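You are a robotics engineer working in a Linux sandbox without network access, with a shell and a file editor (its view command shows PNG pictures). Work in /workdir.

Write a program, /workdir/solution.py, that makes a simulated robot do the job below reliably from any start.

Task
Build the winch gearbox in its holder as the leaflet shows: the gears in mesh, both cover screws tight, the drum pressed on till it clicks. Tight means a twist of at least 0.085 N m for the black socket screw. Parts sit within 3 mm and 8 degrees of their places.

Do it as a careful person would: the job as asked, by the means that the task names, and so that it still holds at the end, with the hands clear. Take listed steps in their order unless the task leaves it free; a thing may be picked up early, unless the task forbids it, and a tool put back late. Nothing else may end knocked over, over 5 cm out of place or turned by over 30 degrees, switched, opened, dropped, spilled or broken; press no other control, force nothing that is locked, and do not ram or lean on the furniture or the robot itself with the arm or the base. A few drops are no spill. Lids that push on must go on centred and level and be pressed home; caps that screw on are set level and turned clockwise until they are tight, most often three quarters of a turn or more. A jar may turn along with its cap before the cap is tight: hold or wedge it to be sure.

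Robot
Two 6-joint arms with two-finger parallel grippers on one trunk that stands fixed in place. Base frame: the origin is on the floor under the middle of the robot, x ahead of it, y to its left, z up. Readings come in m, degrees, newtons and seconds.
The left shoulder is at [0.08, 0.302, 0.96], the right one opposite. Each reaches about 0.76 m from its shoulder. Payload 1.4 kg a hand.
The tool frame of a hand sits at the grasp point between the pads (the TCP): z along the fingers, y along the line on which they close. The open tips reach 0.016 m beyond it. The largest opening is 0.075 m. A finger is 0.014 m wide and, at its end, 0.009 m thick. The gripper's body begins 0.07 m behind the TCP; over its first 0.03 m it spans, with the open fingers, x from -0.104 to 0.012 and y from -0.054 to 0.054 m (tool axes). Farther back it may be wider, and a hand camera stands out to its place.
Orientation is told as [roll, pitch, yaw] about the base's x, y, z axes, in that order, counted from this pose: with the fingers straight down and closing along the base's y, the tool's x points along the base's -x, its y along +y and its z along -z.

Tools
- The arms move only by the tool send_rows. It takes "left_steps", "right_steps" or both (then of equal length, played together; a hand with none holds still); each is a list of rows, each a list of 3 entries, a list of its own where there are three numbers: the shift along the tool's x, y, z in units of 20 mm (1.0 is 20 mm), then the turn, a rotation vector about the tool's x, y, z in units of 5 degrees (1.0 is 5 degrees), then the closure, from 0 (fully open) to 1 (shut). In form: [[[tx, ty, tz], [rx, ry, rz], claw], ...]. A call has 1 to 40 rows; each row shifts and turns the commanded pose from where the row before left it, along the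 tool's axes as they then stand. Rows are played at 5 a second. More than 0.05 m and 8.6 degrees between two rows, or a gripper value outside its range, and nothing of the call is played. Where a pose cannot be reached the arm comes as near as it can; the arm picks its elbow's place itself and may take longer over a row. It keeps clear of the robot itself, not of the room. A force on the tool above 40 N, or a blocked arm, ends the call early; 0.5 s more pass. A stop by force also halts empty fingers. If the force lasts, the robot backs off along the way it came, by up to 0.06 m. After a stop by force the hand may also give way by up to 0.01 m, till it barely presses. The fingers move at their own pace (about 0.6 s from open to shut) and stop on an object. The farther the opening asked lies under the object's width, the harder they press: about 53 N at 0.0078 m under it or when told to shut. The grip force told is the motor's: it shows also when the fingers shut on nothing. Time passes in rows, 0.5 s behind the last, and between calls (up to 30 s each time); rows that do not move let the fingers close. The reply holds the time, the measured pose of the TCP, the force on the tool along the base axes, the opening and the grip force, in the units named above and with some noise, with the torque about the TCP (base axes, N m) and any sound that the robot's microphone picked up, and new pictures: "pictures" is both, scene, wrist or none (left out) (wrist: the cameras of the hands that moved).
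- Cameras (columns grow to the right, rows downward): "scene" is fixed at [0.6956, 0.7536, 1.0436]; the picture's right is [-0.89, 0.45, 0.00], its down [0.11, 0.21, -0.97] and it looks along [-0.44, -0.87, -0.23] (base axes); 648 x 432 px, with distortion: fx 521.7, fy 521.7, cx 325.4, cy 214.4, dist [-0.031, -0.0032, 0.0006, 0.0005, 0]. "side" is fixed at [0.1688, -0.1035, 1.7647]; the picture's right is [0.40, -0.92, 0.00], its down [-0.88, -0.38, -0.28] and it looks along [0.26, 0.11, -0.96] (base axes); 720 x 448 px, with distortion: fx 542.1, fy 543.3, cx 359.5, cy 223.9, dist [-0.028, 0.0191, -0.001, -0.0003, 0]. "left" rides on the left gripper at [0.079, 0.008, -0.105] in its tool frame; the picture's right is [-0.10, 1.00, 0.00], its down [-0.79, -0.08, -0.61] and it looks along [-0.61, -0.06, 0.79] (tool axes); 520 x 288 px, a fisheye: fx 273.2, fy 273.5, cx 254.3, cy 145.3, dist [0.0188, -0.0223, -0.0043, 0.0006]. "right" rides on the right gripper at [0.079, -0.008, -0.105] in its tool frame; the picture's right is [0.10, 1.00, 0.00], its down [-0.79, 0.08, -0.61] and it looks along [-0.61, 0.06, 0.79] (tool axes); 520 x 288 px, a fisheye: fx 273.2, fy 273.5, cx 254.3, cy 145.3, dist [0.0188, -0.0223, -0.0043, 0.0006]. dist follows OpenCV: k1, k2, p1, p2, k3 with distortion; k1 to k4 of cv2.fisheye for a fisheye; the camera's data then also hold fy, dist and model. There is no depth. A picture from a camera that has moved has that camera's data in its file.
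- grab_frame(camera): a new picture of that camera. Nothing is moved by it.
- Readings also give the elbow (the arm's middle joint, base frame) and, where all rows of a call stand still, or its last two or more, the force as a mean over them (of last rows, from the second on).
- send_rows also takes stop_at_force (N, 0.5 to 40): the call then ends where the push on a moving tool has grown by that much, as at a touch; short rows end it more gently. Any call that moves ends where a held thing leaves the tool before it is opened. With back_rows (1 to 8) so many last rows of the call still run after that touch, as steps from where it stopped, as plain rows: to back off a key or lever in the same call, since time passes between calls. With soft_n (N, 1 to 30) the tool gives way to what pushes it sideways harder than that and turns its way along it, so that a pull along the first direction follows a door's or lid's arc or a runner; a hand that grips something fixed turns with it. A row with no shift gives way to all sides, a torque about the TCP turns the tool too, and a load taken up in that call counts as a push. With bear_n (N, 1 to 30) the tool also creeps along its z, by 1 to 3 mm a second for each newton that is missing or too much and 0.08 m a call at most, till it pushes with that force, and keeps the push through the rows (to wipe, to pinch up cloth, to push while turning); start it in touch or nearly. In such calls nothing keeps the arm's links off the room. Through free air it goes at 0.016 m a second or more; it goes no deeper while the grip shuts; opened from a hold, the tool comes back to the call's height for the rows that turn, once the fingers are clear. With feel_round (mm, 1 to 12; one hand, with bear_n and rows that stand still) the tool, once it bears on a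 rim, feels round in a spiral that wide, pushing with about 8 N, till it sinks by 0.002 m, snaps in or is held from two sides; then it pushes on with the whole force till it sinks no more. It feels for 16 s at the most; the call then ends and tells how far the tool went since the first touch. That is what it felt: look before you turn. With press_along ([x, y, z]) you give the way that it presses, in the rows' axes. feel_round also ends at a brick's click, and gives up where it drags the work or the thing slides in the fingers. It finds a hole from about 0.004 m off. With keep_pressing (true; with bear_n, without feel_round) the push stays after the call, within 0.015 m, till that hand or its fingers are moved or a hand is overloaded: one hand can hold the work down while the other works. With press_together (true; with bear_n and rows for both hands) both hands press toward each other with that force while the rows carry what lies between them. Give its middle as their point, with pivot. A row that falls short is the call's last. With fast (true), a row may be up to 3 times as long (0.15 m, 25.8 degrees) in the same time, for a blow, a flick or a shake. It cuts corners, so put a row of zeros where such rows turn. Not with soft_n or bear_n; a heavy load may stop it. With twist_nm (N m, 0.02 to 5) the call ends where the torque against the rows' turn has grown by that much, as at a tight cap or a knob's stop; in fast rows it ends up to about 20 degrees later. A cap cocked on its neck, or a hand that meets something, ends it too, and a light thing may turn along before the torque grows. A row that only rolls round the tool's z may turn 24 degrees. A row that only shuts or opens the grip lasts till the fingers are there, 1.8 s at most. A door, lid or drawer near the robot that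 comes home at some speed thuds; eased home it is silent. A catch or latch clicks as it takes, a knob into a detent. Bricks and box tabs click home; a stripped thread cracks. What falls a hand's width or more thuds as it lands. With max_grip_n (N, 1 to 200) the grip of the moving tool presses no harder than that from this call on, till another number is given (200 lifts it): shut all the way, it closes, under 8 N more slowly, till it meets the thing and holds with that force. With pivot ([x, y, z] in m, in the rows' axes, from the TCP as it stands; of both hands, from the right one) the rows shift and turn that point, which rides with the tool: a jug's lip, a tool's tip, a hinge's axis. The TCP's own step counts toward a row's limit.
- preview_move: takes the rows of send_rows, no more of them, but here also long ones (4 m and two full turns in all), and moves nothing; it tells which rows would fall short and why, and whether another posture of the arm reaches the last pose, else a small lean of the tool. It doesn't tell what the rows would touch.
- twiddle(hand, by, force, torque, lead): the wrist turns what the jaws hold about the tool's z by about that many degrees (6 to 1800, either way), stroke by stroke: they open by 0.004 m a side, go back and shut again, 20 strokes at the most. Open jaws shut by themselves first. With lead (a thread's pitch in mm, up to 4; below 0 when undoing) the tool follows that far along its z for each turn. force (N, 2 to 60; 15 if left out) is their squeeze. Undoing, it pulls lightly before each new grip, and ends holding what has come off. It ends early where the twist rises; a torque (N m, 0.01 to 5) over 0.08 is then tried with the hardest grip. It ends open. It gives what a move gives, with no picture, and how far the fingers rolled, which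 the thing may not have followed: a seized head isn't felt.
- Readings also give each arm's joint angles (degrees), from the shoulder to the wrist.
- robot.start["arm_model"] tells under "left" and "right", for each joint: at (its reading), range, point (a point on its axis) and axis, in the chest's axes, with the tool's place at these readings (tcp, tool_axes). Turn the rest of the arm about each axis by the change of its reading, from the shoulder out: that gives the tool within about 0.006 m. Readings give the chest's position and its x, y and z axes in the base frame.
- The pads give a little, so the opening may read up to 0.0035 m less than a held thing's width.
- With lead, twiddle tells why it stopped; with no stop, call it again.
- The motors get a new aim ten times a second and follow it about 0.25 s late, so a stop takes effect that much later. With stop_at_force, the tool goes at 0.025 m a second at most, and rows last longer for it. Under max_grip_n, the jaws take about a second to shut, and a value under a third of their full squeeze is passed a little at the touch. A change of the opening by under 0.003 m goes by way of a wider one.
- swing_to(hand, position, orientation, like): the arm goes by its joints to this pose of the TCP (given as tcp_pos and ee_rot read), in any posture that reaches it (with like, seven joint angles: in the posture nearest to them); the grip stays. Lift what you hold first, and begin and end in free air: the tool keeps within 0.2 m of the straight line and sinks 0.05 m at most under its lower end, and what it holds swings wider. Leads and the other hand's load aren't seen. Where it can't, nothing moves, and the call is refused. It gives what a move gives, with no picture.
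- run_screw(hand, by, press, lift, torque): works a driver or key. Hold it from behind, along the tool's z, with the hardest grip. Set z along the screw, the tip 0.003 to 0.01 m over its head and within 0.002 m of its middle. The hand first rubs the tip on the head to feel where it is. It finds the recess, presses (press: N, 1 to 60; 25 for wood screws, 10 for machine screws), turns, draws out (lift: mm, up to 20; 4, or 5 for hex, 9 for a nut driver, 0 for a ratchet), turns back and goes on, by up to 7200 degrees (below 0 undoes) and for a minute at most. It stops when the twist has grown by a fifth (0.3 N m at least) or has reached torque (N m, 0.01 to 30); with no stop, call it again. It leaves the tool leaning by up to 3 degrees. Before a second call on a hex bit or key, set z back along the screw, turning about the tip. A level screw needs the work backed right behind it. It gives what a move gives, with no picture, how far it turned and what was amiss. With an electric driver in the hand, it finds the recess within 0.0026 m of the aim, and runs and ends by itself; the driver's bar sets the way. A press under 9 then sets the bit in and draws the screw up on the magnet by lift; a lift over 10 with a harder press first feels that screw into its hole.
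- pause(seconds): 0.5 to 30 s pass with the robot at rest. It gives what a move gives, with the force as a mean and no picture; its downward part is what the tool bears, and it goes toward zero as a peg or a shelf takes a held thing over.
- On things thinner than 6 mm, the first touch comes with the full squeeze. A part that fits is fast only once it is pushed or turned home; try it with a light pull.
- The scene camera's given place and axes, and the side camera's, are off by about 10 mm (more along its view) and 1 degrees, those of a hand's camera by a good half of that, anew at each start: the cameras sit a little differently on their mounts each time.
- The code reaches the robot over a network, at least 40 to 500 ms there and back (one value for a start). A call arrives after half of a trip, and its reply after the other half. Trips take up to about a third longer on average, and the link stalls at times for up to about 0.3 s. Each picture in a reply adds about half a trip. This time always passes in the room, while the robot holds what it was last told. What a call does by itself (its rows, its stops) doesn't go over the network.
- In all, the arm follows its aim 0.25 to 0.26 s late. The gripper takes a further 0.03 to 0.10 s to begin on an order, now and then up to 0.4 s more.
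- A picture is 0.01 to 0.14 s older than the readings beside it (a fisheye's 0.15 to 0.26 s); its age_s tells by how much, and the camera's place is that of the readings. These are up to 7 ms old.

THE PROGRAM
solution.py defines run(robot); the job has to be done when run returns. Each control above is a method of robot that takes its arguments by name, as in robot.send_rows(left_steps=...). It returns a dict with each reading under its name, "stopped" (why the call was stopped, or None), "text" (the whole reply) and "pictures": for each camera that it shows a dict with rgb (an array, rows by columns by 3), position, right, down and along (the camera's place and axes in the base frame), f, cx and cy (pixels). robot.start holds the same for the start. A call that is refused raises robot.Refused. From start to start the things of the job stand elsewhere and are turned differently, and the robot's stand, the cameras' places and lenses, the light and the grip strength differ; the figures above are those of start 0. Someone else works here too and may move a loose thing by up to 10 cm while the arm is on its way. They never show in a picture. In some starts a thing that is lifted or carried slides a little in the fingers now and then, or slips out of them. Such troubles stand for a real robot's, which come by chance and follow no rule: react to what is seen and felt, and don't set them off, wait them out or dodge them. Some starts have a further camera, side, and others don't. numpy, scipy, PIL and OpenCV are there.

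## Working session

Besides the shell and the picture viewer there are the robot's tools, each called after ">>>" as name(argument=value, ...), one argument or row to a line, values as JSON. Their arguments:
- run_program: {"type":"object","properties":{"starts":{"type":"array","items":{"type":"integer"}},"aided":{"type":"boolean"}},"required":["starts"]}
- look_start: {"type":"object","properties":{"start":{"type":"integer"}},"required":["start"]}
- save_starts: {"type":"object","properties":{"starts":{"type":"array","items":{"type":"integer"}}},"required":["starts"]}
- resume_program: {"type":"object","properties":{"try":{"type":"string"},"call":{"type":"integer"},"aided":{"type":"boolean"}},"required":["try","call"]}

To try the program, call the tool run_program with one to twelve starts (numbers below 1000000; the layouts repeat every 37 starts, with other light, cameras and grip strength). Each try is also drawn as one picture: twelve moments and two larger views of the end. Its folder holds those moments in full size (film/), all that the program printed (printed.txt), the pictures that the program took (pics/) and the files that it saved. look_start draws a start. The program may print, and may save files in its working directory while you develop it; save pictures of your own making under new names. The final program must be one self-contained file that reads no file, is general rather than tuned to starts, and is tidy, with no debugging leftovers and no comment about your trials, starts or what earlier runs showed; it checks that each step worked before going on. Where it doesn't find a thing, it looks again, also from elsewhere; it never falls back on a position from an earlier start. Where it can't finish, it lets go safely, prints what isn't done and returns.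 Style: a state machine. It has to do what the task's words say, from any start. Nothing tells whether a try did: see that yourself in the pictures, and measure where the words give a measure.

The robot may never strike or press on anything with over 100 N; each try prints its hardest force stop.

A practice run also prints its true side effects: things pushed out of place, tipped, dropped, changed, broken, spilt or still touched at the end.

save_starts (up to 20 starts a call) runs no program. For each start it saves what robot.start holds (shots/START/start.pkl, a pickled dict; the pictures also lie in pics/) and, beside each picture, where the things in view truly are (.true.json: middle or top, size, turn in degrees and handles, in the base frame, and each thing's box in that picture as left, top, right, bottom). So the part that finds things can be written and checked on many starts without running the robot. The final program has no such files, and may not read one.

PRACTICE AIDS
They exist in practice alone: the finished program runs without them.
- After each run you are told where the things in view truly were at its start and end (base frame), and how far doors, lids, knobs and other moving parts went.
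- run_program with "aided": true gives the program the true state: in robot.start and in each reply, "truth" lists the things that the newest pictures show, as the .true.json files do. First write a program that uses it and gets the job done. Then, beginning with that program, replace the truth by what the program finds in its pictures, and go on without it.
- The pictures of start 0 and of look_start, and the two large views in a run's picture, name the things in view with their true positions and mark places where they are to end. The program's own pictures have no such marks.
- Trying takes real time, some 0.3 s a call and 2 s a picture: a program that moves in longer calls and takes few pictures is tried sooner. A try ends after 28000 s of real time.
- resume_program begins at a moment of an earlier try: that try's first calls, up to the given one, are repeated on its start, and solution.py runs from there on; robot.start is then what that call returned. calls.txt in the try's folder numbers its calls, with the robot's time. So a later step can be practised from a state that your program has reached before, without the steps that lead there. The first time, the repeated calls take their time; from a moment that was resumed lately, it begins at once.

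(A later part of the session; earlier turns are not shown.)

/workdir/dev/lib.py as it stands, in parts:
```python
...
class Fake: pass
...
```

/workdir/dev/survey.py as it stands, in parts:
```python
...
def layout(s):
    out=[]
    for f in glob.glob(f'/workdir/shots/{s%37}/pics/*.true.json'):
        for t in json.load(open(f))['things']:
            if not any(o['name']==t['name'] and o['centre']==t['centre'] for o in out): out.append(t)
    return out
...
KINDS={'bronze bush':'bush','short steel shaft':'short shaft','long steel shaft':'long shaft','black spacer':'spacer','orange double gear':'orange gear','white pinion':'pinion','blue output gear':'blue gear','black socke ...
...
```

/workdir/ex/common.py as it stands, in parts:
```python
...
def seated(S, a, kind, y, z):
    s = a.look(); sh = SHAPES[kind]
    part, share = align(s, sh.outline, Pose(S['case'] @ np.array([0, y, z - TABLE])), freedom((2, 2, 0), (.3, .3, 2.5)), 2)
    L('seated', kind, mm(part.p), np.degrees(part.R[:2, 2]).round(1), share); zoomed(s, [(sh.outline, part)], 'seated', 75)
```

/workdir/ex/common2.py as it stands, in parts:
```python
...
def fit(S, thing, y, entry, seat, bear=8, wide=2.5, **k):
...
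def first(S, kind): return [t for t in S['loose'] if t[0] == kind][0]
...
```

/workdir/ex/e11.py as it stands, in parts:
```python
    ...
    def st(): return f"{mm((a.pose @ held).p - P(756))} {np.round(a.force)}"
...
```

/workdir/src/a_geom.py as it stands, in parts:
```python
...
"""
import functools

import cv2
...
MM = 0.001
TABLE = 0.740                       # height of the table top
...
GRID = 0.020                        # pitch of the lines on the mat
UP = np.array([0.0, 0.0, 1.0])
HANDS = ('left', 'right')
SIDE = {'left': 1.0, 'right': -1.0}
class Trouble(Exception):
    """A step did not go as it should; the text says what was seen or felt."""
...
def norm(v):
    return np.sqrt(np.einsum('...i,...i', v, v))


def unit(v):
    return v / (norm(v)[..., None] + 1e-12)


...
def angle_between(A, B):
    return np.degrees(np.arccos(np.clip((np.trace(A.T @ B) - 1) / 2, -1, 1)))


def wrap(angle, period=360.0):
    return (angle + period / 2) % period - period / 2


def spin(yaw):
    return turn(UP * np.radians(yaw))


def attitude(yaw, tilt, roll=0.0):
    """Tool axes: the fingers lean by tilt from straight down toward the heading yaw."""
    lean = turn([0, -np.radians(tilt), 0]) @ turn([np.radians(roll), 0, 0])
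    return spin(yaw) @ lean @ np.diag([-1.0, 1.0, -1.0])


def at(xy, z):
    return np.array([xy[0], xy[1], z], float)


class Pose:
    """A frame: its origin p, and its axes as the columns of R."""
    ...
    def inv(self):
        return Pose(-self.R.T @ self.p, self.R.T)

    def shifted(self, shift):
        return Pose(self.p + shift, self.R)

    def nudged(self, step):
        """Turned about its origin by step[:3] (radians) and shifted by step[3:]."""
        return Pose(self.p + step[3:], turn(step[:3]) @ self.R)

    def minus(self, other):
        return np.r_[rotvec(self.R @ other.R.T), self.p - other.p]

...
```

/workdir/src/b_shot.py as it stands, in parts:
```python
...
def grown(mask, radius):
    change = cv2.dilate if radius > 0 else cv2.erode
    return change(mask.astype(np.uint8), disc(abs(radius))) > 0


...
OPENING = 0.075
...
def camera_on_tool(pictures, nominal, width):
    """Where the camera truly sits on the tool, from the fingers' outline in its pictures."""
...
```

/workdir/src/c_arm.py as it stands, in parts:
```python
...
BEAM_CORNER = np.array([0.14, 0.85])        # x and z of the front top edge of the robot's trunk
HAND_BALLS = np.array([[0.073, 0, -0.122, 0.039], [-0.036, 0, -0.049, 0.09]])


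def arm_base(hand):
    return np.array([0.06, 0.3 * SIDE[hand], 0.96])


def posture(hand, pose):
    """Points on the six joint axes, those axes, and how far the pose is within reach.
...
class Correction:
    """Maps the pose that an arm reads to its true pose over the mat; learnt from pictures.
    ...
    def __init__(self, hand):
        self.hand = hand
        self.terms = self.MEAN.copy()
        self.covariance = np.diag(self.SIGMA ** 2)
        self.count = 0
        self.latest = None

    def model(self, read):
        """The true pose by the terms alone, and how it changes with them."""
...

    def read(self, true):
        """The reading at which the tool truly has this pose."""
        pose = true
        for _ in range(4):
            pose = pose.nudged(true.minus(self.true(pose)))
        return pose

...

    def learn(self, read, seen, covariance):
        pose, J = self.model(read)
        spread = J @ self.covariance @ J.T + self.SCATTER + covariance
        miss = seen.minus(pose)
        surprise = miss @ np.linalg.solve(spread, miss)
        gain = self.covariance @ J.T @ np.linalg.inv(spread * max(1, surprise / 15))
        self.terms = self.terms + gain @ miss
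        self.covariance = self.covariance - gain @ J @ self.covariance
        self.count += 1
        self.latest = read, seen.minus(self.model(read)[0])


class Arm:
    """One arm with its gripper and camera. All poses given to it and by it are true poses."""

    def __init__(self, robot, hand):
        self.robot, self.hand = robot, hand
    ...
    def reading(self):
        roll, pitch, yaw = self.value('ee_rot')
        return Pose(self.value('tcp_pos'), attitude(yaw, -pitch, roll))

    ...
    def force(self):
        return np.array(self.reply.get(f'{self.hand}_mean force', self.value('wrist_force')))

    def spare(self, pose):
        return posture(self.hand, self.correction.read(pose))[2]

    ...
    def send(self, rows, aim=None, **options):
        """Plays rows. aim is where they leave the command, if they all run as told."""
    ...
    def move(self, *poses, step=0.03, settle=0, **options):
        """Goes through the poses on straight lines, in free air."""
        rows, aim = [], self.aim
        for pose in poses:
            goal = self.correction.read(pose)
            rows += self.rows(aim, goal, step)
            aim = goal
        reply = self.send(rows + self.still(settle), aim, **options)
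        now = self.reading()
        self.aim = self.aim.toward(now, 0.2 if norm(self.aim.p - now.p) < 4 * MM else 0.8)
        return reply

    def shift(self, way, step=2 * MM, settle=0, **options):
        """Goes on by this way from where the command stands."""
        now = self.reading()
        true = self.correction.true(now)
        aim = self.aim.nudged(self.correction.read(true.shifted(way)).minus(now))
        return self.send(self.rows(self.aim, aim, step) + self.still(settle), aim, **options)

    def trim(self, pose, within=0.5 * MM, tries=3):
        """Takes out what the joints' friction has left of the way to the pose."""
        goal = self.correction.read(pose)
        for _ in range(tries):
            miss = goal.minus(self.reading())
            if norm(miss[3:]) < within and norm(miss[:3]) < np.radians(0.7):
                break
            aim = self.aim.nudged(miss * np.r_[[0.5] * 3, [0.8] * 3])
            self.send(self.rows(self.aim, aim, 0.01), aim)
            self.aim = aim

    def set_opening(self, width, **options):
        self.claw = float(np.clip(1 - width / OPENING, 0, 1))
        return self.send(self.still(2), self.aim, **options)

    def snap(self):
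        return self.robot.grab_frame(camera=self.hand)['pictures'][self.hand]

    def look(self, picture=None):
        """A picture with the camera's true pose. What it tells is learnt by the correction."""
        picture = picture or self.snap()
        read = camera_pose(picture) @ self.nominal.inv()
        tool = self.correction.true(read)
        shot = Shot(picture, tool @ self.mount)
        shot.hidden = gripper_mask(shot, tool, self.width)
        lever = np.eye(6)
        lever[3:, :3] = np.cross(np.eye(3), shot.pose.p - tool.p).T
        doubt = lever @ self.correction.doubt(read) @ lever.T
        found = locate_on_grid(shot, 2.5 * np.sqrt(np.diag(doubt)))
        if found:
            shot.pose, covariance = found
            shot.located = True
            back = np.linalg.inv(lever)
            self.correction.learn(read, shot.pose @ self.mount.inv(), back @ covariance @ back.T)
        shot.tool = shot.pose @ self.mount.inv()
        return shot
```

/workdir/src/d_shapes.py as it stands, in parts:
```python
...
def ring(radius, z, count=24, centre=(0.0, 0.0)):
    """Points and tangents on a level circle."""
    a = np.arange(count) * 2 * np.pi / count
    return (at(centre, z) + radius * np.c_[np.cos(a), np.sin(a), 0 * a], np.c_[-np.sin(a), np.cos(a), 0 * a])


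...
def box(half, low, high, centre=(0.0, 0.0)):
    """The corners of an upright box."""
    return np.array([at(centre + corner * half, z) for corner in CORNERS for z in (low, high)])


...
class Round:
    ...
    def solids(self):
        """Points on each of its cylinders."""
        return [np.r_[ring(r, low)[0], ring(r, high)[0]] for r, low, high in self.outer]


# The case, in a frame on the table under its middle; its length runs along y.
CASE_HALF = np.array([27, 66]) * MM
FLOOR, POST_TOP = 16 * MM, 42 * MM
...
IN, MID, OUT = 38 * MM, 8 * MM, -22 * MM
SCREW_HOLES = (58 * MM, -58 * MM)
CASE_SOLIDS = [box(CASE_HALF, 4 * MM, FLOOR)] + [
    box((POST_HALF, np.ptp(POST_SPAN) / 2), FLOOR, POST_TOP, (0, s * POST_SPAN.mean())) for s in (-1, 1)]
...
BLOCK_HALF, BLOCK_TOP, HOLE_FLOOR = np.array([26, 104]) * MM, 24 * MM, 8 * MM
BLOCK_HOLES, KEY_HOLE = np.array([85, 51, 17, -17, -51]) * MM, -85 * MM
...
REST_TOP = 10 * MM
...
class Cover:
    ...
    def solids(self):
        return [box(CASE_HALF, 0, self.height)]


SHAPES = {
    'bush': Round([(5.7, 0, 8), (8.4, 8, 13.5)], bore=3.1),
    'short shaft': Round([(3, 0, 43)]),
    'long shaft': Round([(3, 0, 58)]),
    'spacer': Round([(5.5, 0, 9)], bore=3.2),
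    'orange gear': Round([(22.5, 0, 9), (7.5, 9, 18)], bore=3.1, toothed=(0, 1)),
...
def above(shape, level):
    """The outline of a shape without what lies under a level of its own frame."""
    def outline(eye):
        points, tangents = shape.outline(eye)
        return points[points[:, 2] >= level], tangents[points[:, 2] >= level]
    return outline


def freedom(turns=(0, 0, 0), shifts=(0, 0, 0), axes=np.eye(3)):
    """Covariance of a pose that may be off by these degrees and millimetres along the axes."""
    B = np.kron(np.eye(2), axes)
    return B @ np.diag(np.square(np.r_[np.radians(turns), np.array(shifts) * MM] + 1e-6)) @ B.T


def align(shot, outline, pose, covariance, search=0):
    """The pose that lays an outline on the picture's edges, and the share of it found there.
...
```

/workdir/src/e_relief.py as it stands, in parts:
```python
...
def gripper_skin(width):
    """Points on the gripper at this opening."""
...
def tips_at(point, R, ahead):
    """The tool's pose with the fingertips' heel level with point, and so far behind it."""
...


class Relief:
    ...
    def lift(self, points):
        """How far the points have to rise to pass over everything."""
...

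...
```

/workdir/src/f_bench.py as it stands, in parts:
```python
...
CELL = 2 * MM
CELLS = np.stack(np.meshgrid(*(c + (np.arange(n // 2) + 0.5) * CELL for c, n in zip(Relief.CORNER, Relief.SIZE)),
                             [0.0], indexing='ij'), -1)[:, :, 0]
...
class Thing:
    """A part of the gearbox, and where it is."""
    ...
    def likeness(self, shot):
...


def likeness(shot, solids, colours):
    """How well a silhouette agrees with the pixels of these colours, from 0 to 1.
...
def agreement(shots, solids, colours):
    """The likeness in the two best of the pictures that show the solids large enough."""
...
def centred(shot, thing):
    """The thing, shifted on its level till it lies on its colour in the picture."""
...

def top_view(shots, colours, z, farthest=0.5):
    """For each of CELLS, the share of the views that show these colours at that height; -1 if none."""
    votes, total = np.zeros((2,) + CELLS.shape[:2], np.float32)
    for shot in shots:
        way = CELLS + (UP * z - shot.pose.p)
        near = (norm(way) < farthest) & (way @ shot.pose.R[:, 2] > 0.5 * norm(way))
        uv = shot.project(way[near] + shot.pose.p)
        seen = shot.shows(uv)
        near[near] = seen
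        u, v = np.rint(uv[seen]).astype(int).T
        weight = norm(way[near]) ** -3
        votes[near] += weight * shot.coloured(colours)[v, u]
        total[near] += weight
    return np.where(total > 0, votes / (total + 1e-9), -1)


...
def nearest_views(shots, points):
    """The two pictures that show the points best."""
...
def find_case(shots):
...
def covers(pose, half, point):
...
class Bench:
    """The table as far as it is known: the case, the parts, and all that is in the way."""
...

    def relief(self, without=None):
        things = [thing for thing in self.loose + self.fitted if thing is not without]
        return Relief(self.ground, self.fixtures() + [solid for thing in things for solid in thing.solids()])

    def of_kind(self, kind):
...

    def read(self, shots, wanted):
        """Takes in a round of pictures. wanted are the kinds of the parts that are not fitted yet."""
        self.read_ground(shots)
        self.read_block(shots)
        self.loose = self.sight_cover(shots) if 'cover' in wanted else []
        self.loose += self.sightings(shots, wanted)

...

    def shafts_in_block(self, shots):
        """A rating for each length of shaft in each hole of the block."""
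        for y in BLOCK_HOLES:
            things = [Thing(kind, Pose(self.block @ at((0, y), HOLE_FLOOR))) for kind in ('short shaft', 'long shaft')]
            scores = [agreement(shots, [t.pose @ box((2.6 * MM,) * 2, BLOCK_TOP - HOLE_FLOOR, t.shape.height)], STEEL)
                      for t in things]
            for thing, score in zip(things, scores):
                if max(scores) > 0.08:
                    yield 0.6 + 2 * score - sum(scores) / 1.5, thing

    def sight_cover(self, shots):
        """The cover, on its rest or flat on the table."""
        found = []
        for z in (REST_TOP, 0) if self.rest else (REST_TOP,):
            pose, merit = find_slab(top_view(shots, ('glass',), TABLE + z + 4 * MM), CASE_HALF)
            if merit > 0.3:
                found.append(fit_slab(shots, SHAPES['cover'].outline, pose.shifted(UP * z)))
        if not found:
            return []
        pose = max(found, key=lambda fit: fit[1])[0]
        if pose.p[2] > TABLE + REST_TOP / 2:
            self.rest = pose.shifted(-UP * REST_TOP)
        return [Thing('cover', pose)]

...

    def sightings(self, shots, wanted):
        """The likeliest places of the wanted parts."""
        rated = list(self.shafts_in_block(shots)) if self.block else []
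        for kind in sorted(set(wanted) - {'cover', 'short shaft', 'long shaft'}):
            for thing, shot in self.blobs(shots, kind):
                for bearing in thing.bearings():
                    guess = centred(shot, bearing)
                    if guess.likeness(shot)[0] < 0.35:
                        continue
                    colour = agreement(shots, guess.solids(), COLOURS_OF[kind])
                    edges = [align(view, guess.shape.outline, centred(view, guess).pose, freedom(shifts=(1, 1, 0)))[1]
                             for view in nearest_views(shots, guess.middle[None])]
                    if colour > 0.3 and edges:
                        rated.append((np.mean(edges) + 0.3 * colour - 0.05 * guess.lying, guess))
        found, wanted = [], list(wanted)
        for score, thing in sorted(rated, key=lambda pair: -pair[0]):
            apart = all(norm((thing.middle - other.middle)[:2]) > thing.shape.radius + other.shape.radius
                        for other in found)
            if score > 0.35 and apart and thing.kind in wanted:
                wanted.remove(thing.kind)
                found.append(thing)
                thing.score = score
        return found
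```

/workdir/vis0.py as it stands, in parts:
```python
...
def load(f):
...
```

```bash
cd /workdir && python3 - <<'EOF'
p='src/c_arm.py'; s=open(p).read()
s=s.replace('''    def learn(self, read, seen, covariance):
        pose, J = self.model(read)
        spread = J @ self.covariance @ J.T + self.SCATTER + covariance
        miss = seen.minus(pose)
        surprise = miss @ np.linalg.solve(spread, miss)
        gain = self.covariance @ J.T @ np.linalg.inv(spread * max(1, surprise / 15))
        self.terms = self.terms + gain @ miss
        self.covariance = self.covariance - gain @ J @ self.covariance
        self.count += 1
        self.latest = read, seen.minus(self.model(read)[0])
''','''    def learn(self, read, seen, covariance):
        """Takes in a pose that is known but for whole squares of the grid; None if it can't be."""
        pose, J = self.model(read)
        spread = J @ self.covariance @ J.T + self.SCATTER + covariance
        misses = np.array([seen.shifted(shift).minus(pose) for shift in SQUARES])
        surprises = (misses * np.linalg.solve(spread, misses.T).T).sum(1)
        best = surprises.argmin()
        if surprises[best] > 250:
            return None
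        gain = self.covariance @ J.T @ np.linalg.inv(spread * max(1, surprises[best] / 15))
        self.terms = self.terms + gain @ misses[best]
        self.covariance = self.covariance - gain @ J @ self.covariance
        seen = seen.shifted(SQUARES[best])
        self.latest = read, seen.minus(self.model(read)[0])
        return seen
''').replace("        self.count = 0\n","")
s=s.replace('''        if found:
            shot.pose, covariance = found
            shot.located = True
            back = np.linalg.inv(lever)
            self.correction.learn(read, shot.pose @ self.mount.inv(), back @ covariance @ back.T)
        shot.tool = shot.pose @ self.mount.inv()
        return shot
''','''        back = np.linalg.inv(lever)
        seen = found and self.correction.learn(read, found[0] @ self.mount.inv(), back @ found[1] @ back.T)
        shot.located = seen is not None
        shot.tool = seen or tool
        shot.pose = shot.tool @ self.mount
        return shot
''')
s=s.replace('''HAND_BALLS = np.array([[0.073, 0, -0.122, 0.039], [-0.036, 0, -0.049, 0.09]])
''','''HAND_BALLS = np.array([[0.073, 0, -0.122, 0.039], [-0.036, 0, -0.049, 0.09]])
SQUARES = np.array([[i, j, 0] for i in range(-2, 3) for j in range(-2, 3)]) * GRID
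''')
s=s.replace('''    def read(self, true):
        """The reading at which the tool truly has this pose."""
        pose = true
        for _ in range(4):''','''    def read(self, true, rounds=4):
        """The reading at which the tool truly has this pose."""
        pose = true
        for _ in range(rounds):''')
s=s.replace("self.correction.read(pose))[2]","self.correction.read(pose, 1))[2]")
open(p,'w').write(s)

p='src/f_bench.py'; s=open(p).read()
old=s[s.index("    def shafts_in_block"):s.index("    def sight_cover")]
s=s.replace(old,'''    def shafts_in_block(self, shots):
        """A rating for each length of shaft in each hole of the block that holds one."""
        for y in BLOCK_HOLES:
            pose = Pose(self.block @ at((0, y), HOLE_FLOOR))
            fits = [shaft_fit(shot, pose, 1) for shot in nearest_views(shots, pose.p[None] + UP * 0.04)]
            if fits and np.mean([fit[1] for fit in fits]) > 0.42:
                yield 1.5, Thing('short shaft', pose)
                yield 1.5 + np.mean([fit[2] for fit in fits]), Thing('long shaft', pose)

''')
s=s.replace('''def top_view(''','''def shaft_fit(shot, pose, doubt):
    """A shaft's pose in the block, the share of its edges found, and that of a long one's upper end."""
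    pose, share = align(shot, above(SHAPES['short shaft'], BLOCK_TOP - HOLE_FLOOR + 2 * MM), pose,
                        freedom((0.7, 0.7, 0), (doubt, doubt, 0)), 1.5)
    upper = above(SHAPES['long shaft'], SHAPES['short shaft'].height + 3 * MM)
    return pose, share, align(shot, upper, pose, freedom((0.3, 0.3, 0)))[1]


def top_view(''')
s=s.replace('''    def relief(self, without=None):
        things = [thing for thing in self.loose + self.fitted if thing is not without]''','''    def relief(self, without=()):
        things = [thing for thing in self.loose + self.fitted if thing not in without]''')
open(p,'w').write(s)
EOF
cat > src/g_plan.py <<'EOF'


# --------------------------------------------------------------------------
# How to take a part, where to put it, and the way there
# --------------------------------------------------------------------------

# A step of the leaflet: the part, its place along the case, and the heights over the table
# at which its foot enters and at which it is seated.
Step = collections.namedtuple('Step', 'kind place entry seat')
LEAFLET = [Step(kind, place, entry * MM, seat * MM) for kind, place, entry, seat in (
    ('bush', IN, 16, 8), ('bush', MID, 16, 8), ('bush', OUT, 16, 8),
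    ('short shaft', IN, 21.5, 7.5), ('short shaft', MID, 21.5, 7.5), ('long shaft', OUT, 21.5, 7.5),
    ('spacer', OUT, 65.5, 21.5), ('orange gear', MID, 50.5, 21.5), ('pinion', IN, 50.5, 21.5),
    ('blue gear', OUT, 65.5, 30.5), ('cover', 0, 65.5, 42),
    ('screw', SCREW_HOLES[0], 48, 42), ('screw', SCREW_HOLES[1], 48, 42), ('drum', OUT, 65.5, 48))]

# How far over a part's foot the fingertips end, its width there, and the most that the
# fingers may lean when it is fitted.
Grip = collections.namedtuple('Grip', 'height width lean')
GRIPS = {kind: Grip(height * MM, width * MM, lean) for kind, height, width, lean in (
    ('bush', 7.5, 17, 25), ('short shaft', 31, 6, 50), ('long shaft', 46, 6, 50), ('spacer', 2, 11, 20),
    ('orange gear', 10.5, 18, 15), ('pinion', 10.5, 11, 15), ('blue gear', 2, 48, 15),
    ('cover', -3, 54, 15), ('screw', 10.7, 10, 25), ('drum', 8, 30, 15))}
TILTS = (0, 5, 10, 15, 20, 25, 30, 40, 50)
LET_GO = 7 * MM                     # how much wider than a part the fingers open to leave it


def grasp_of(thing, yaw, tilt):
    """The tool's pose for gripping a thing, with the heading counted from the thing's own."""
    point = thing.pose @ at((0, 0), GRIPS[thing.kind].height)
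    point[2] = max(point[2], TABLE + 1.2 * MM)
    return tips_at(point, attitude(thing.pose.yaw + yaw, tilt), np.interp(tilt, (0, 20), (6.5, 4)) * MM)


def swivel(arm, pose):
    """The tool's heading, counted from the direction in which the arm reaches out."""
    out = pose.p - arm_base(arm.hand)
    return wrap(pose.yaw - np.degrees(np.arctan2(out[1], out[0])))


def rate(arm, relief, pose, widths, rise, sight):
    """How good a pose is by reach, room and the view of the points sight; -inf if impossible."""
    if posture(arm.hand, pose)[2] < -0.03:
        return -np.inf
    spare = min(arm.spare(pose), arm.spare(pose.shifted(UP * rise)))
    room = relief.room(pose, *widths) if spare > 3 * MM else 0
    if not room:
        return -np.inf
    view = relief.seen((pose.shifted(UP * rise / 2) @ arm.mount).p, sight)
    across = max(0, -SIDE[arm.hand] * pose.p[1])
    return (min(spare / 0.03, 1) + min(np.log(room), 1.8) + 2 * view - (swivel(arm, pose) / 110) ** 2 / 2
            - 5 * across)


class Plan:
    """Which arm takes a thing and how, and the pose in which the thing is to be left."""

    def __init__(self, merit, arm, thing, yaw, tilt, opening):
        self.merit, self.arm, self.thing = merit, arm, thing
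        self.yaw, self.tilt, self.opening = yaw, tilt, opening
        self.goal = self.step = None

    def grasp(self):
        return grasp_of(self.thing, self.yaw, self.tilt)

    def held(self):
        return self.grasp().inv() @ self.thing.pose


def best(plans):
    return max((plan for plan in plans if plan and plan.merit > -np.inf), key=lambda plan: plan.merit, default=None)


def plan_grasp(arm, thing, tilt, relief):
    """The best way for this arm to take the thing with this lean of the fingers, or None."""
    width = GRIPS[thing.kind].width
    yaws = (-90, 90) if thing.kind == 'cover' else range(-180, 180, 10)
    sight = thing.pose @ ring(width / 2, max(GRIPS[thing.kind].height, 3 * MM), 8)[0]
    for spread in (14 * MM, 8 * MM):
        plan = best(Plan(rate(arm, relief, grasp_of(thing, yaw, tilt), (width, width + spread), 0.02, sight)
                         - 0.04 * tilt + 50 * spread, arm, thing, yaw, tilt, width + spread) for yaw in yaws)
        if plan:
            return plan
    return None


def plan_goal(arm, kind, held, place, rise, relief, yaws):
    """The merit and the pose of the best of these turns for leaving a held part at a place."""
    width = GRIPS[kind].width
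    sight = place @ ring(5 * MM, min(rise, 0.01), 8)[0]
    goals = [Pose(place.p, spin(yaw) @ place.R) for yaw in yaws]
    return max(((rate(arm, relief, goal @ held.inv(), (width, width + LET_GO), rise, sight), goal) for goal in goals),
               key=lambda rated: rated[0])


def plan_fitting(arms, bench, thing, step):
    """The best way to take a thing straight to its seat, or None."""
    around = bench.relief([thing])
    within = bench.relief([thing] + bench.at_place(step.place))
    seat = bench.case @ Pose([0, step.place, step.seat])
    yaws = (0,) if thing.kind == 'cover' else range(0, 360, 10)
    plans = []
    for arm in arms:
        for tilt in (tilt for tilt in TILTS if tilt <= GRIPS[thing.kind].lean):
            plan = plan_grasp(arm, thing, tilt, around)
            if plan:
                merit, plan.goal = plan_goal(arm, thing.kind, plan.held(), seat, step.entry - step.seat + 0.015,
                                             within, yaws)
                plan.merit, plan.step = plan.merit + merit, step
                if plan.merit > -np.inf and any(p.arm is arm and p.merit > plan.merit for p in plans):
                    break
                plans.append(plan)
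    return best(plans)


def free_spots(bench, thing):
    """Places on the mat with room for the thing and the fingers, the handiest first."""
    taken = (bench.relief([thing]).layers[1][::2, ::2] > 0) | ~bench.mat
    free = cv2.distanceTransform(np.uint8(~taken), cv2.DIST_L2, 5)[::8, ::8] * CELL
    spots = CELLS[::8, ::8] + UP * TABLE
    need = min(thing.shape.radius, CASE_HALF[0]) + 0.012
    out = np.min([norm(spots[..., :2] - arm_base(hand)[:2]) for hand in HANDS], 0)
    cost = (5 * abs(out - 0.38) + norm(spots - thing.pose.p) - 6 * np.minimum(free, need + 0.035))[free > need]
    return spots[free > need][np.argsort(cost)]


def plan_staging(arms, bench, thing, step):
    """A way to set a thing down where it can be taken up again for its step (None: just aside)."""
    relief = bench.relief([thing])
    plans = [plan_grasp(arm, thing, tilt, relief) for arm in arms for tilt in TILTS]
    plans = sorted(filter(None, plans), key=lambda plan: -plan.merit)
    for plan in plans[:3]:
        tried = []
        for spot in free_spots(bench, thing):
            if len(tried) == 12:
                break
            if any(norm(spot - other) < 0.03 for other in tried):
                continue
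            tried.append(spot)
            yaws = [yaw for yaw in range(-180, 180, 15)
                    if relief.lift(Pose(spot, spin(yaw)) @ thing.shape.skin()) <= 0]
            if yaws:
                merit, plan.goal = plan_goal(plan.arm, thing.kind, plan.held(), Pose(spot), 0.02, relief, yaws)
                there = Thing(thing.kind, plan.goal)
                if merit > -np.inf and (step is None or plan_fitting(arms, bench.with_moved(thing, there), there, step)):
                    return plan
    return None


def within_reach(arm, pose):
    """The pose, drawn toward the middle of the arm's range as far as it needs to be reached."""
    base = arm_base(arm.hand)
    middle = at(base + 0.33 * unit(unit(at(pose.p - base, 0)) + [0.5, 0, 0]), pose.p[2] + 0.02)
    for _ in range(12):
        lack = 4 * MM - arm.spare(pose)
        if lack < 0:
            break
        pose = pose.shifted(unit(middle - pose.p) * min(lack + 2 * MM, 0.03))
    return pose


def way_over(arm, start, goal, relief, skin):
    """Poses on a level way from over start to over goal, on which the skin clears everything."""
    turns = swivel(arm, start), swivel(arm, goal)
    count = 2 + int(max(norm(goal.p - start.p) / 0.035, abs(goal.tilt - start.tilt) / 6,
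                        (abs(turns[1] - turns[0]) + abs(wrap(goal.yaw - turns[1] - start.yaw + turns[0]))) / 9))
    level = max(start.p[2], goal.p[2])
    for _ in range(3):
        poses = []
        for share in np.linspace(0, 1, count):
            point = at(start.p + (goal.p - start.p) * share, level)
            yaw = turns[0] + (turns[1] - turns[0]) * share - swivel(arm, Pose(point))
            poses.append(within_reach(arm, Pose(point, attitude(yaw, start.tilt + (goal.tilt - start.tilt) * share))))
        lack = max(relief.lift(pose @ skin) for pose in poses) + 0.012
        if lack < MM:
            break
        level += lack
    return poses
EOF
cat > src/h_job.py <<'EOF'


# --------------------------------------------------------------------------
# The job
# --------------------------------------------------------------------------

# Views as (x, y, z, yaw, tilt) for the left hand, mirrored for the right. The first are for
# finding the case; in the survey, x and y count from the case.
OVERVIEWS = ((0.25, 0.02, 0.92, -15, -10), (0.33, 0.06, 0.88, -15, -10), (0.36, 0.0, 0.92, -40, 0),
             (0.28, 0.12, 0.92, -10, -10))
SURVEY = ((-0.11, 0.06, 0.88, -10, -15), (0.01, 0.06, 0.87, -15, -10), (0.13, 0.11, 0.88, -15, 15),
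          (0.14, 0.25, 0.88, 25, 5), (0.09, 0.32, 0.87, -60, -15), (0.0, 0.20, 0.87, 30, -15),
          (-0.10, 0.25, 0.88, 0, -15))
PARK = (0.24, 0.43, 0.95, 0, 0)

# Where to aim on further tries at a hole: millimetres ahead of and beside its middle.
AIMS = ((0, 0), (0, 0), (0, 0), (0.6, 0), (-0.6, 0), (0, 0.6), (0, -0.6), (0, 0), (1.1, 0), (-1.1, 0))
TOOTH = {'pinion': 36, 'blue gear': 12}     # degrees from one tooth to the next
TIGHT = 0.12                                # N m
MOST_TROUBLES = 6                           # in one step


def view_of(arm, view, origin=(0.0, 0.0)):
    x, y, z, yaw, tilt = view
    side = SIDE[arm.hand]
    return within_reach(arm, Pose([origin[0] + x, origin[1] + side * y, z], attitude(side * yaw, tilt)))


class Job:
    """The state machine: each state is a method that returns the next state."""

    def __init__(self, robot):
        self.robot = robot
        self.arms = [Arm(robot, hand) for hand in HANDS]
        self.arm = self.arms[0]
        self.bench = Bench()
        self.todo = list(LEAFLET)
        self.plan = None
        self.held = None            # the pose of the part in the hand, in the tool frame
        self.target = None          # the pose in which that part is about to enter
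        self.troubles = 0

    def run(self):
        state = self.orient
        while state:
            try:
                state = state()
            except (Trouble, self.robot.Refused) as trouble:
                print(f'{state.__name__}: {trouble}')
                self.troubles += 1
                state = None if state == self.finish else self.recover if self.troubles < MOST_TROUBLES else self.finish
        for step in self.todo:
            print(f'not done: the {step.kind}')

    # ---- moving ----

    def use(self, arm):
        """Makes this the working arm, with the other one out of its way."""
        if arm is not self.arm:
            self.travel(view_of(self.arm, PARK))
            self.arm = arm

    def travel(self, goal):
        """Takes the hand up, over everything, and down to a pose."""
        arm, start = self.arm, self.arm.pose
        skin = gripper_skin(round(max(arm.width, OPENING * (1 - arm.claw)), 2))
        if self.held:
            skin = np.r_[skin, self.held @ self.plan.thing.shape.skin()]
        over = way_over(arm, start, goal, self.bench.relief(), skin)
        rise, fall = (pose.shifted(UP * np.clip(top.p[2] - pose.p[2], 0, 0.02))
                      for pose, top in ((start, over[0]), (goal, over[-1])))
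        reply = arm.move(rise, over[0], *over, over[-1], fall, goal, step=[0.012, 0.02] + [0.04] * (len(over) + 1) + [0.02, 0.012])
        if reply['stopped']:
            raise Trouble(reply['stopped'])
        if norm(arm.pose.p - goal.p) > 0.015 or angle_between(arm.pose.R, goal.R) > 5:
            raise Trouble('the hand did not get to its place')

    def rise(self, height):
        self.arm.move(within_reach(self.arm, self.arm.pose.shifted(UP * height)), step=0.008)

    @property
    def part(self):
        """The pose of the part in the hand."""
        return self.arm.pose @ self.held

    def poise(self, pose):
        """Brings the held part to a pose in free air, from above."""
        tool = pose @ self.held.inv()
        self.arm.move(tool.shifted(UP * 2 * MM), tool, step=4 * MM)
        self.arm.trim(tool, 0.35 * MM)

    def sink(self, level, force=6.0):
        """Lowers the held part till its foot is at this level or meets something; its height then."""
        for _ in range(3):
            before = self.part.p[2]
            stopped = self.arm.shift(-UP * (before - level + 3 * MM), step=1.5 * MM, stop_at_force=force)['stopped']
            self.check_grip()
            if stopped or self.part.p[2] < level + MM:
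                break
        return self.part.p[2]

    def check_grip(self):
        if abs(self.arm.width + 1.5 * MM - GRIPS[self.plan.thing.kind].width) > 2.8 * MM:
            raise Trouble(f'the fingers stand {self.arm.width / MM:.0f} mm apart on the {self.plan.thing.kind}')

    def let_go(self):
        self.arm.set_opening(GRIPS[self.plan.thing.kind].width + LET_GO)
        self.held = None

    # ---- seeing ----

    def measure(self, shot, outline, pose, covariance, search=2.0):
        return align(shot, outline, pose, covariance, search)

    def see_thing(self, shot, thing, doubt):
        """Measures a thing that stands where it's thought to be, give or take doubt millimetres."""
        if thing.kind.endswith('shaft'):
            pose, share, _ = shaft_fit(shot, thing.pose, doubt)
            there = share > 0.4
        else:
            start = thing if thing.kind == 'cover' else centred(shot, thing)
            pose, share = self.measure(shot, thing.shape.outline, start.pose,
                                       freedom((0, 0, 2 * (thing.kind == 'cover')), (doubt, doubt, 0)))
            there = share > 0.15 and Thing(thing.kind, pose).likeness(shot)[0] > 0.25
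        if not there:
            raise Trouble(f'the {thing.kind} is not where it was')
        thing.pose = pose

    def see_held(self, level=None):
        """Measures how the part sits in the hand. If its foot rests on a known level, that is given."""
        shot = self.arm.look()
        pose, outline = shot.tool @ self.held, self.plan.thing.shape.outline
        axes = spin(shot.tool.yaw)
        if level is None:
            doubt = freedom((0.3, 1.5, 0.3), (0.4, 0.4, 3.2), axes)
        else:
            pose, doubt = Pose(at(pose.p, level), pose.R), freedom((0.3, 1.5, 0.3), (1.3, 0.5, 0.1), axes)
        pose, share = self.measure(shot, outline, pose, doubt, 2.5)
        if share > 0.15:
            self.held = shot.tool.inv() @ pose
        return shot

    def see_case(self, shot):
        pose, share = self.measure(shot, case_outline, self.bench.case, freedom((0, 0, 0.5), (0.7, 0.7, 0)), 2)
        if share > 0.4:
            self.bench.case = pose

    def see_target(self, shot):
        """Measures where the held part has to enter."""
        step = self.plan.step
        self.see_case(shot)
        point = self.bench.case @ at((0, step.place), step.entry)
        for shaft in self.bench.at_place(step.place):
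            if shaft.kind.endswith('shaft'):
                foot = Pose(at(point, shaft.pose.p[2]))
                pose, share = self.measure(shot, above(shaft.shape, shaft.shape.height - 0.02), foot,
                                           freedom((1.2, 1.2, 0), (0.4, 0.4, 0)))
                if share > 0.35:
                    point = at(pose @ at((0, 0), shaft.shape.height), point[2])
        self.target = Pose(point, self.bench.case.R if step.kind == 'cover' else self.plan.goal.R)

    def calibrate(self, pictures):
        """Finds the camera's place on the hand and the arm's errors; gives the located pictures."""
        arm = self.arm
        arm.mount = camera_on_tool(pictures, arm.nominal, arm.width)
        arm.correction = Correction(arm.hand)
        shots = [arm.look(picture) for picture in pictures]
        if self.bench.case:
            arm.correction.terms[16:] += max(SQUARES, key=lambda shift: agreement(
                shots, [self.bench.case.shifted(-shift) @ solid for solid in CASE_SOLIDS], ('purple',)))
        return [arm.look(picture) for picture in pictures]

    # ---- states: finding things ----

    def orient(self):
        """Looks for the case from above."""
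        pictures = [self.robot.start['pictures'][self.arm.hand]]
        for view in OVERVIEWS:
            self.travel(view_of(self.arm, view))
            pictures.append(self.arm.snap())
            if len(pictures) > 2:
                self.bench.case = find_case(self.calibrate(pictures[::-1]))
                if self.bench.case:
                    return self.survey
        raise Trouble('the case is not in view')

    def survey(self):
        """Looks over the whole table with both hands."""
        shots = []
        for arm in sorted(self.arms, key=lambda arm: arm is not self.arm):
            self.use(arm)
            arm.claw = 0.0
            pictures = []
            for view in SURVEY:
                self.travel(view_of(arm, view, self.bench.case.p))
                pictures.append(arm.snap())
            shots += [arm.look(picture) for picture in pictures] if self.bench.block else self.calibrate(pictures)
        if not self.bench.fitted:
            self.bench.case = find_case(shots) or self.bench.case
        self.bench.read(shots, [step.kind for step in self.todo])
        return self.choose

    def search(self):
        """Looks around the place where the thing of the plan was last."""
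        lost, arm = self.plan.thing, self.arm
        arm.claw, shots = 0.0, []
        for yaw in (0, -60, 60):
            heading = yaw - swivel(arm, Pose(lost.pose.p))
            self.travel(within_reach(arm, Pose(at(lost.pose.p, TABLE + 0.14), attitude(heading, -10))))
            shots.append(arm.look())
        return self.choose if self.bench.find_again(shots, lost) else self.survey

    def choose(self):
        """Plans the next step of the leaflet, or what has to be done before it."""
        if not self.todo:
            return self.finish
        step = self.todo[0]
        things = self.bench.of_kind(step.kind)
        if not things:
            self.plan = None
            raise Trouble(f'the {step.kind} was not found')
        riders = [thing for thing in self.bench.loose if step.kind == 'cover' and thing.pose.p[2] > things[0].pose.p[2] + MM
                  and covers(things[0].pose, CASE_HALF, thing.pose.p)]
        if riders:
            self.plan = plan_staging(self.arms, self.bench, riders[0], None)
        else:
            self.plan = (best(plan_fitting(self.arms, self.bench, thing, step) for thing in things)
                         or best(plan_staging(self.arms, self.bench, thing, step) for thing in things))
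        if not self.plan:
            raise Trouble(f'no way was found to take the {step.kind}')
        return self.approach

    # ---- states: handling a part ----

    def approach(self):
        """Goes over the thing, and makes sure that it is there."""
        plan, thing = self.plan, self.plan.thing
        self.use(plan.arm)
        self.arm.claw = 1 - plan.opening / OPENING
        grasp, before = plan.grasp(), thing.pose.p
        clear = self.bench.relief().lift(grasp @ gripper_skin(plan.opening)) + 0.01
        self.travel(within_reach(self.arm, grasp.shifted(UP * clear)))
        self.see_thing(self.arm.look(), thing, 2.5)
        return self.choose if norm(thing.pose.p - before) > 6 * MM else self.grip

    def grip(self):
        plan, thing, arm = self.plan, self.plan.thing, self.arm
        grasp = plan.grasp()
        above_it = grasp.shifted(UP * np.clip(arm.pose.p[2] - grasp.p[2], 0.005, 0.02))
        if arm.move(above_it, grasp.shifted(UP * MM), step=5 * MM, stop_at_force=18)['stopped']:
            raise Trouble(f'the hand met something on the way down to the {thing.kind}')
        arm.trim(grasp, MM, 2)
        self.see_thing(arm.look(), thing, 1)
        arm.trim(plan.grasp(), 0.8 * MM, 2)
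        arm.set_opening(0)
        self.check_grip()
        self.held = arm.pose.inv() @ thing.pose
        self.held.p[1] = 0
        self.see_held(thing.pose.p[2])
        self.bench.loose.remove(thing)
        return self.carry

    def carry(self):
        """Brings the part over its place."""
        step, goal = self.plan.step, self.plan.goal
        if step is None:
            self.travel(goal.shifted(UP * 0.012) @ self.held.inv())
            return self.set_down
        clear = 0.028 if step.kind in ('blue gear', 'orange gear', 'drum') else 0.012
        self.travel(within_reach(self.arm, goal.shifted(UP * (step.entry - step.seat + clear)) @ self.held.inv()))
        self.check_grip()
        self.see_target(self.see_held())
        return self.twist_in if step.kind == 'bush' else self.thread

    def set_down(self):
        """Stands the part on the mat."""
        thing = self.plan.thing
        self.see_held()
        self.poise(self.plan.goal.shifted(UP * 3 * MM))
        if self.sink(TABLE) > TABLE + 3 * MM:
            raise Trouble(f'the {thing.kind} did not get down to the mat')
        thing.pose = Pose(at(self.part.p, TABLE), spin(self.part.yaw * (thing.kind == 'cover')))
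        self.let_go()
        self.bench.loose.append(thing)
        return self.choose

    def twist_in(self):
        """Works a bush into its bore, pressing and turning it to and fro."""
        arm = self.arm
        for _ in range(5):
            self.poise(self.target.shifted(UP * 1.8 * MM))
            depth = 4.5 * MM
            arm.shift(-UP * depth, step=1.5 * MM)
            for _ in range(4):
                if self.part.p[2] < self.target.p[2] - 3.2 * MM:
                    return self.seat
                more = np.clip((12 - arm.force[2]) / 4, 0.3, 2.4) * MM
                arm.wiggle(self.part.p, [7, 14, 7, 0, -7, -14, -7, 0], more)
                self.check_grip()
            if self.part.p[2] < self.target.p[2] - 3.2 * MM:
                return self.seat
            arm.move(self.target.shifted(UP * 5 * MM) @ self.held.inv(), step=3 * MM)
            self.see_target(self.see_held())
        raise Trouble('the bush does not go into its bore')

    def thread(self):
        """Finds the hole or the shaft with light touches, looking again after each miss."""
        step = self.plan.step
        ledges = [self.target.p[2]] + [TABLE + 50.5 * MM] * (step.kind == 'cover')
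        for ledge in ledges:
            for count, (ahead, beside) in enumerate(AIMS):
                aim = spin(self.arm.pose.yaw) @ np.array([ahead, beside, 0]) * MM
                if count or ledge == ledges[0]:
                    self.poise(Pose(at(self.target.p + aim, ledge + 2.5 * MM), self.target.R))
                if self.sink(ledge - 5 * MM) < ledge - 2.8 * MM:
                    break
                self.see_held(ledge)
            else:
                raise Trouble(f'the {step.kind} does not go in')
        return self.press if step.kind == 'drum' else self.seat

    def seat(self):
        """Lowers the part to its seat. A gear that stands on the teeth of its mate is turned a little."""
        step = self.plan.step
        seat = self.bench.case @ at((0, step.place), step.seat)
        for count in range(4):
            if self.sink(seat[2], 7.0 + 2 * count) < seat[2] + 2.5 * MM:
                break
            turned = spin(TOOTH.get(step.kind, 0) * 0.3) @ self.part.R
            self.poise(Pose(at(seat, self.part.p[2] + 2.5 * MM), turned))
        self.plan.thing.pose = Pose(at(seat, self.part.p[2]), self.target.R if step.kind == 'cover' else None)
        self.let_go()
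        self.bench.fitted.append(self.plan.thing)
        return self.inspect

    def inspect(self):
        """Sees whether the part has stayed where it belongs."""
        step, thing = self.plan.step, self.plan.thing
        self.rise(0.025)
        shot = self.arm.look()
        self.see_case(shot)
        seat = self.bench.case @ Pose([0, step.place, step.seat + 4 * MM])
        pose, share = self.measure(shot, thing.shape.outline, seat, freedom((1, 1, 0.5), (0.3, 0.3, 4)), 2)
        thing.pose = Pose(at(seat.p, pose.p[2]), thing.pose.R)
        if step.kind == 'screw':
            return self.tighten
        if pose.p[2] > TABLE + step.seat + 2.2 * MM:
            return self.take_again
        return self.done

    def take_again(self):
        """Grips a part that stands too high where it is, to seat it once more."""
        plan, arm = self.plan, self.arm
        self.troubles += 1
        if self.troubles >= MOST_TROUBLES:
            raise Trouble(f'the {plan.thing.kind} does not go down to its seat')
        grasp = grasp_of(plan.thing, arm.pose.yaw - plan.thing.pose.yaw, plan.tilt)
        arm.move(grasp.shifted(UP * 4 * MM), grasp, step=4 * MM)
        arm.trim(grasp, 0.6 * MM)
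        arm.set_opening(0)
        self.check_grip()
        self.held = arm.pose.inv() @ plan.thing.pose
        self.bench.fitted.remove(plan.thing)
        return self.seat

    def tighten(self):
        return self.done

    def press(self):
        return self.seat

    def done(self):
        step = self.todo.pop(0)
        self.troubles = 0
        return self.choose

    # ---- states: when something went wrong, and the end ----

    def recover(self):
        if not self.bench.case:
            return self.orient
        if self.held and self.arm.width > GRIPS[self.plan.thing.kind].width - 4.5 * MM:
            return self.carry
        if self.plan is None:
            return self.survey
        self.held = None
        self.arm.set_opening(self.plan.opening)
        return self.search

    def finish(self):
        self.travel(view_of(self.arm, PARK))
        return None


def run(robot):
    Job(robot).run()
EOF
python3 - <<'EOF'
import re
p='/workdir/src/a_geom.py'; s=open(p).read()
s=s.replace("import functools\n","import collections\nimport copy\nimport functools\n"); open(p,'w').write(s)
p='/workdir/src/c_arm.py'; s=open(p).read()
s=s.replace('''        """Goes through the poses on straight lines, in free air."""
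        rows, aim = [], self.aim
        for pose in poses:
            goal = self.correction.read(pose)
            rows += self.rows(aim, goal, step)
            aim = goal''','''        """Goes through the poses on straight lines, in free air, with a longest step for each."""
        rows, aim = [], self.aim
        for pose, longest in zip(poses, np.broadcast_to(step, len(poses))):
            goal = self.correction.read(pose)
            rows += self.rows(aim, goal, longest)
            aim = goal''')
s=s.replace('''    def trim(self''','''    def wiggle(self, point, yaws, sink=0.0, **options):
        """Turns through these angles about the upright line through a point, sinking at the start."""
        now = self.reading()
        true = self.correction.true(now)
        rows, aim = [], self.aim
        for count, yaw in enumerate(yaws, 1):
            pose = Pose(point + spin(yaw) @ (true.p - point) - UP * sink * min(1, count / 3), spin(yaw) @ true.R)
            goal = self.aim.nudged(self.correction.read(pose).minus(now))
            rows += self.rows(aim, goal, 0.01)
            aim = goal
        return self.send(rows, aim, **options)

    def trim(self''')
open(p,'w').write(s)
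p='/workdir/src/d_shapes.py'; s=open(p).read()
s=s.replace('''        return [np.r_[ring(r, low)[0], ring(r, high)[0]] for r, low, high in self.outer]
''','''        return [np.r_[ring(r, low)[0], ring(r, high)[0]] for r, low, high in self.outer]

    def skin(self):
        return np.concatenate(self.solids() + [np.zeros((1, 3))])
''')
s=s.replace('''        return [box(CASE_HALF, 0, self.height)]
''','''        return [box(CASE_HALF, 0, self.height)]

    def skin(self):
        return np.array([at(CASE_HALF * (x, y), 0) for x in np.linspace(-1, 1, 5) for y in np.linspace(-1, 1, 11)])
''')
open(p,'w').write(s)
p='/workdir/src/f_bench.py'; s=open(p).read()
s=s.replace('''    def read(self, shots, wanted):''','''    def at_place(self, place):
        """The fitted parts on the axis at this place of the case."""
        axis = self.case @ at((0, place), 0)
        return [thing for thing in self.fitted if norm((thing.pose.p - axis)[:2]) < 4 * MM]

    def with_moved(self, thing, there):
        """The bench as it would be with a loose thing at another place."""
        bench = copy.copy(self)
        bench.loose = [there if other is thing else other for other in self.loose]
        return bench

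    def find_again(self, shots, lost):
        """Looks for one thing in new pictures; whether it was found."""
        others = self.loose = [thing for thing in self.loose if thing is not lost]
        found = self.sight_cover(shots) if lost.kind == 'cover' else self.sightings(shots, [lost.kind], others)
        self.loose = others + found
        return bool(found)

    def read(self, shots, wanted):''')
s=s.replace('''    def sightings(self, shots, wanted):
        """The likeliest places of the wanted parts."""''','''    def sightings(self, shots, wanted, known=()):
        """The likeliest places of the wanted parts, apart from the known things."""''')
s=s.replace("for other in found)","for other in found + [other for other in known if other.kind != 'cover'])")
open(p,'w').write(s)
EOF
cat > dev/truthbench.py <<'EOF'
exec(open('/workdir/dev/survey.py').read())
WANT=[s.kind for s in LEAFLET]
def truth_bench(s):
    T=layout(s); B=Bench(); B.mat[:]=True
    for t in T:
        n=t['name']; c=np.array(t['centre']); k=KINDS.get(n)
        if 'case' in n: B.case=Pose(at(c,TABLE),spin(t['yaw']+90))
        elif 'parts block' in n: B.block=Pose(at(c,TABLE),spin(t['yaw']+90))
        elif 'gearbox cover' in n: B.rest=Pose(at(c,TABLE),spin(t['yaw']+90)); B.loose.append(Thing('cover',B.rest.shifted(UP*REST_TOP)))
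        elif k: B.loose.append(Thing(k,Pose(at(c,TABLE+HOLE_FLOOR if 'shaft' in k else .756 if c[2]>.76 else TABLE))))
        elif 'feeder' in n and 'size' in t:
            m=(abs((CELLS-at(c,0))@spin(t['yaw']))[...,:2]<np.array(t['size'][:2])/2+.015).all(-1); B.ground[m]=80
    return B,T
def fake_arms(s):
    r=Fake(); r.start=pickle.load(open(f'/workdir/shots/{s}/start.pkl','rb')); A=[Arm(r,h) for h in HANDS]
    for a in A: a.mount=a.nominal
    return A
EOF
python3 - <<'EOF'
exec(open('/workdir/dev/truthbench.py').read())
for s in (0,1,2,3,4,5,13):
    B,T=truth_bench(s); print(s,len(T),B.block is not None,sorted(set(t['name'] for t in T)-set(KINDS)),len(B.loose))
print([t for t in T if 'mat' in t['name'] or 'leaf' in t['name']])
EOF
```

```text
0 16 False ['address label', 'clear gearbox cover', 'label feeder'] 14
1 16 False ['clear gearbox cover', 'cover rest', 'purple gearbox case'] 14
2 16 False ['address label', 'clear gearbox cover', 'purple gearbox case'] 14
3 16 False ['address label', 'clear gearbox cover', 'purple gearbox case'] 14
4 16 False ['clear gearbox cover', 'teal mailer right front ear', 'teal mailer right inner wall'] 14
5 16 False ['address label', 'clear gearbox cover', 'label feeder'] 14
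13 16 False ['clear gearbox cover', 'purple gearbox case', 'teal mailer right inner wall'] 14
[]
```

```bash
cd /workdir && cat lay.py | head -20; ls shots/0/pics; python3 - <<'EOF'
exec(open('/workdir/dev/truthbench.py').read())
print([s for s in range(37) if not any('case' in t['name'] for t in layout(s))])
import json
d=json.load(open('/workdir/shots/0/pics/000_scene.true.json')); print({k:(v if k!='things' else v[0]) for k,v in d.items()})
print([t for t in layout(1) if 'cover' in t['name'] or 'case' in t['name']])
EOF
```

```text
import json,glob,pickle,numpy as np
def things(s):
    out=[]
    for f in glob.glob(f'shots/{s}/pics/*.true.json'):
        for t in json.load(open(f))['things']:
            if not any(o['name']==t['name'] and o['centre']==t['centre'] for o in out): out.append(t)
    return out
if __name__=='__main__':
    from collections import defaultdict
    D=defaultdict(list)
    for s in range(37):
        T=things(s)
        d=pickle.load(open(f'shots/{s}/start.pkl','rb'))
        print(s,len(T),list(d['pictures']),d['left_tcp_pos'],d['right_tcp_pos'],d['chest position'],d['left_ee_rot'])
        for t in T: D[t['name']].append(t['centre']+[t.get('yaw',0),t.get('tilt',0)]+t.get('size',[0,0,0])+t.get('foot_top_z',[0,0]))
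    np.set_printoptions(precision=3,suppress=True,linewidth=200)
    for k,v in D.items():
        v=np.array(v); print(k,len(v)); print('   ',v.min(0)); print('   ',v.max(0))
000_left.json
000_left.png
000_left.true.json
000_right.json
000_right.png
000_right.true.json
000_scene.json
000_scene.png
000_scene.true.json
000_side.json
000_side.png
000_side.true.json
[0, 4, 5, 7, 9, 12, 20, 27, 28, 31, 35]
{'time_s': 0.0, 'things': {'name': 'bronze bush', 'centre': [0.326, 0.185, 0.747], 'size': [0.017, 0.017, 0.014], 'yaw': 90.0, 'tilt': 0, 'foot_top_z': [0.74, 0.753], 'box': [368, 303, 382, 316]}}
[{'name': 'clear gearbox cover', 'centre': [0.474, -0.16, 0.753], 'size': [0.132, 0.054, 0.006], 'yaw': -124.0, 'tilt': 0, 'foot_top_z': [0.75, 0.756], 'box': [305, 126, 376, 177]}, {'name': 'cover rest', 'centre': [0.476, -0.158, 0.745], 'size': [0.094, 0.06, 0.01], 'yaw': -124.0, 'tilt': 0, 'foot_top_z': [0.74, 0.75], 'box': [311, 131, 367, 178]}, {'name': 'purple gearbox case', 'centre': [0.38, 0.0, 0.763], 'size': [0.132, 0.054, 0.038], 'yaw': -90.0, 'tilt': 0, 'foot_top_z': [0.744, 0.782], 'box': [321, 204, 377, 279]}]
```

```bash
cd /workdir && cat >> dev/truthbench.py <<'EOF'
def full_bench(s):
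    B,T=truth_bench(s)
    if B.case is None:
        p=pickle.load(open(f'/workdir/shots/{s}/start.pkl','rb'))['pictures']['scene']; r,g,b=p['rgb'].astype(float).transpose(2,0,1)
        m=grown(grown((b>1.45*g)&(r>1.1*g)&(b>1.15*r),-1),1); _,_,st,c=cv2.connectedComponentsWithStats(np.uint8(m)); best_=None
        for k in np.argsort(-st[1:,4])+1:
            d=np.array(p['along'])+np.array(p['right'])*(c[k][0]-p['cx'])/p['f']+np.array(p['down'])*(c[k][1]-p['cy'])/p['f']; q=p['position']+d*(.762-p['position'][2])/d[2]
            if .25<q[0]<.52 and abs(q[1])<.16: break
        B.case=Pose(at(q,TABLE))
    sh=sorted(B.of_kind('short shaft'),key=lambda t:norm(t.pose.p-B.of_kind('long shaft')[0].pose.p)); u=unit(sh[1].pose.p-B.of_kind('long shaft')[0].pose.p)
    B.block=Pose(at(sh[1].pose.p-u*.085,TABLE),spin(np.degrees(np.arctan2(-u[0],u[1]))))
    d=CELLS-B.case.p; B.mat=(d[...,0]>-.11)&(d[...,0]<.25)&(abs(d[...,1])<.25)
    return B,T
EOF
cat > dev/t_plan.py <<'EOF'
exec(open('/workdir/dev/truthbench.py').read())
import time
for s in map(int,sys.argv[1:]):
    B,T=full_bench(s); A=fake_arms(s); t0=time.time(); o=''
    for step in LEAFLET:
        for _ in range(2):
            th=B.of_kind(step.kind); p=best(plan_fitting(A,B,t,step) for t in th) or best(plan_staging(A,B,t,step) for t in th)
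            if not p: o+=f' NONE({step.kind} {np.round(th[0].pose.p[:2],2)})'; B.loose.remove(th[0]); B.fitted.append(Thing(step.kind,B.case@Pose([0,step.place,step.seat]))); break
            if p.step:
                o+=f' {step.kind[:2]}{p.arm.hand[0].upper()}{p.tilt}'+'n'*int(p.opening-GRIPS[step.kind].width<.01); B.loose.remove(p.thing); B.fitted.append(Thing(step.kind,p.goal)); break
            o+=f' [{p.arm.hand[0].upper()}{p.tilt}]'; p.thing.pose=p.goal
    print(s,np.round(B.case.p[:2],2),f'{time.time()-t0:.0f}s',o,flush=True)
EOF
export OMP_NUM_THREADS=1 OPENBLAS_NUM_THREADS=1; (python3 dev/t_plan.py $(seq 0 2 36) > /tmp/p0.txt 2>&1 &) ; timeout 560 python3 dev/t_plan.py $(seq 1 2 35) > /tmp/p1.txt 2>&1; sleep 5; sort -n /tmp/p0.txt /tmp/p1.txt
```

```text
(no output)
```

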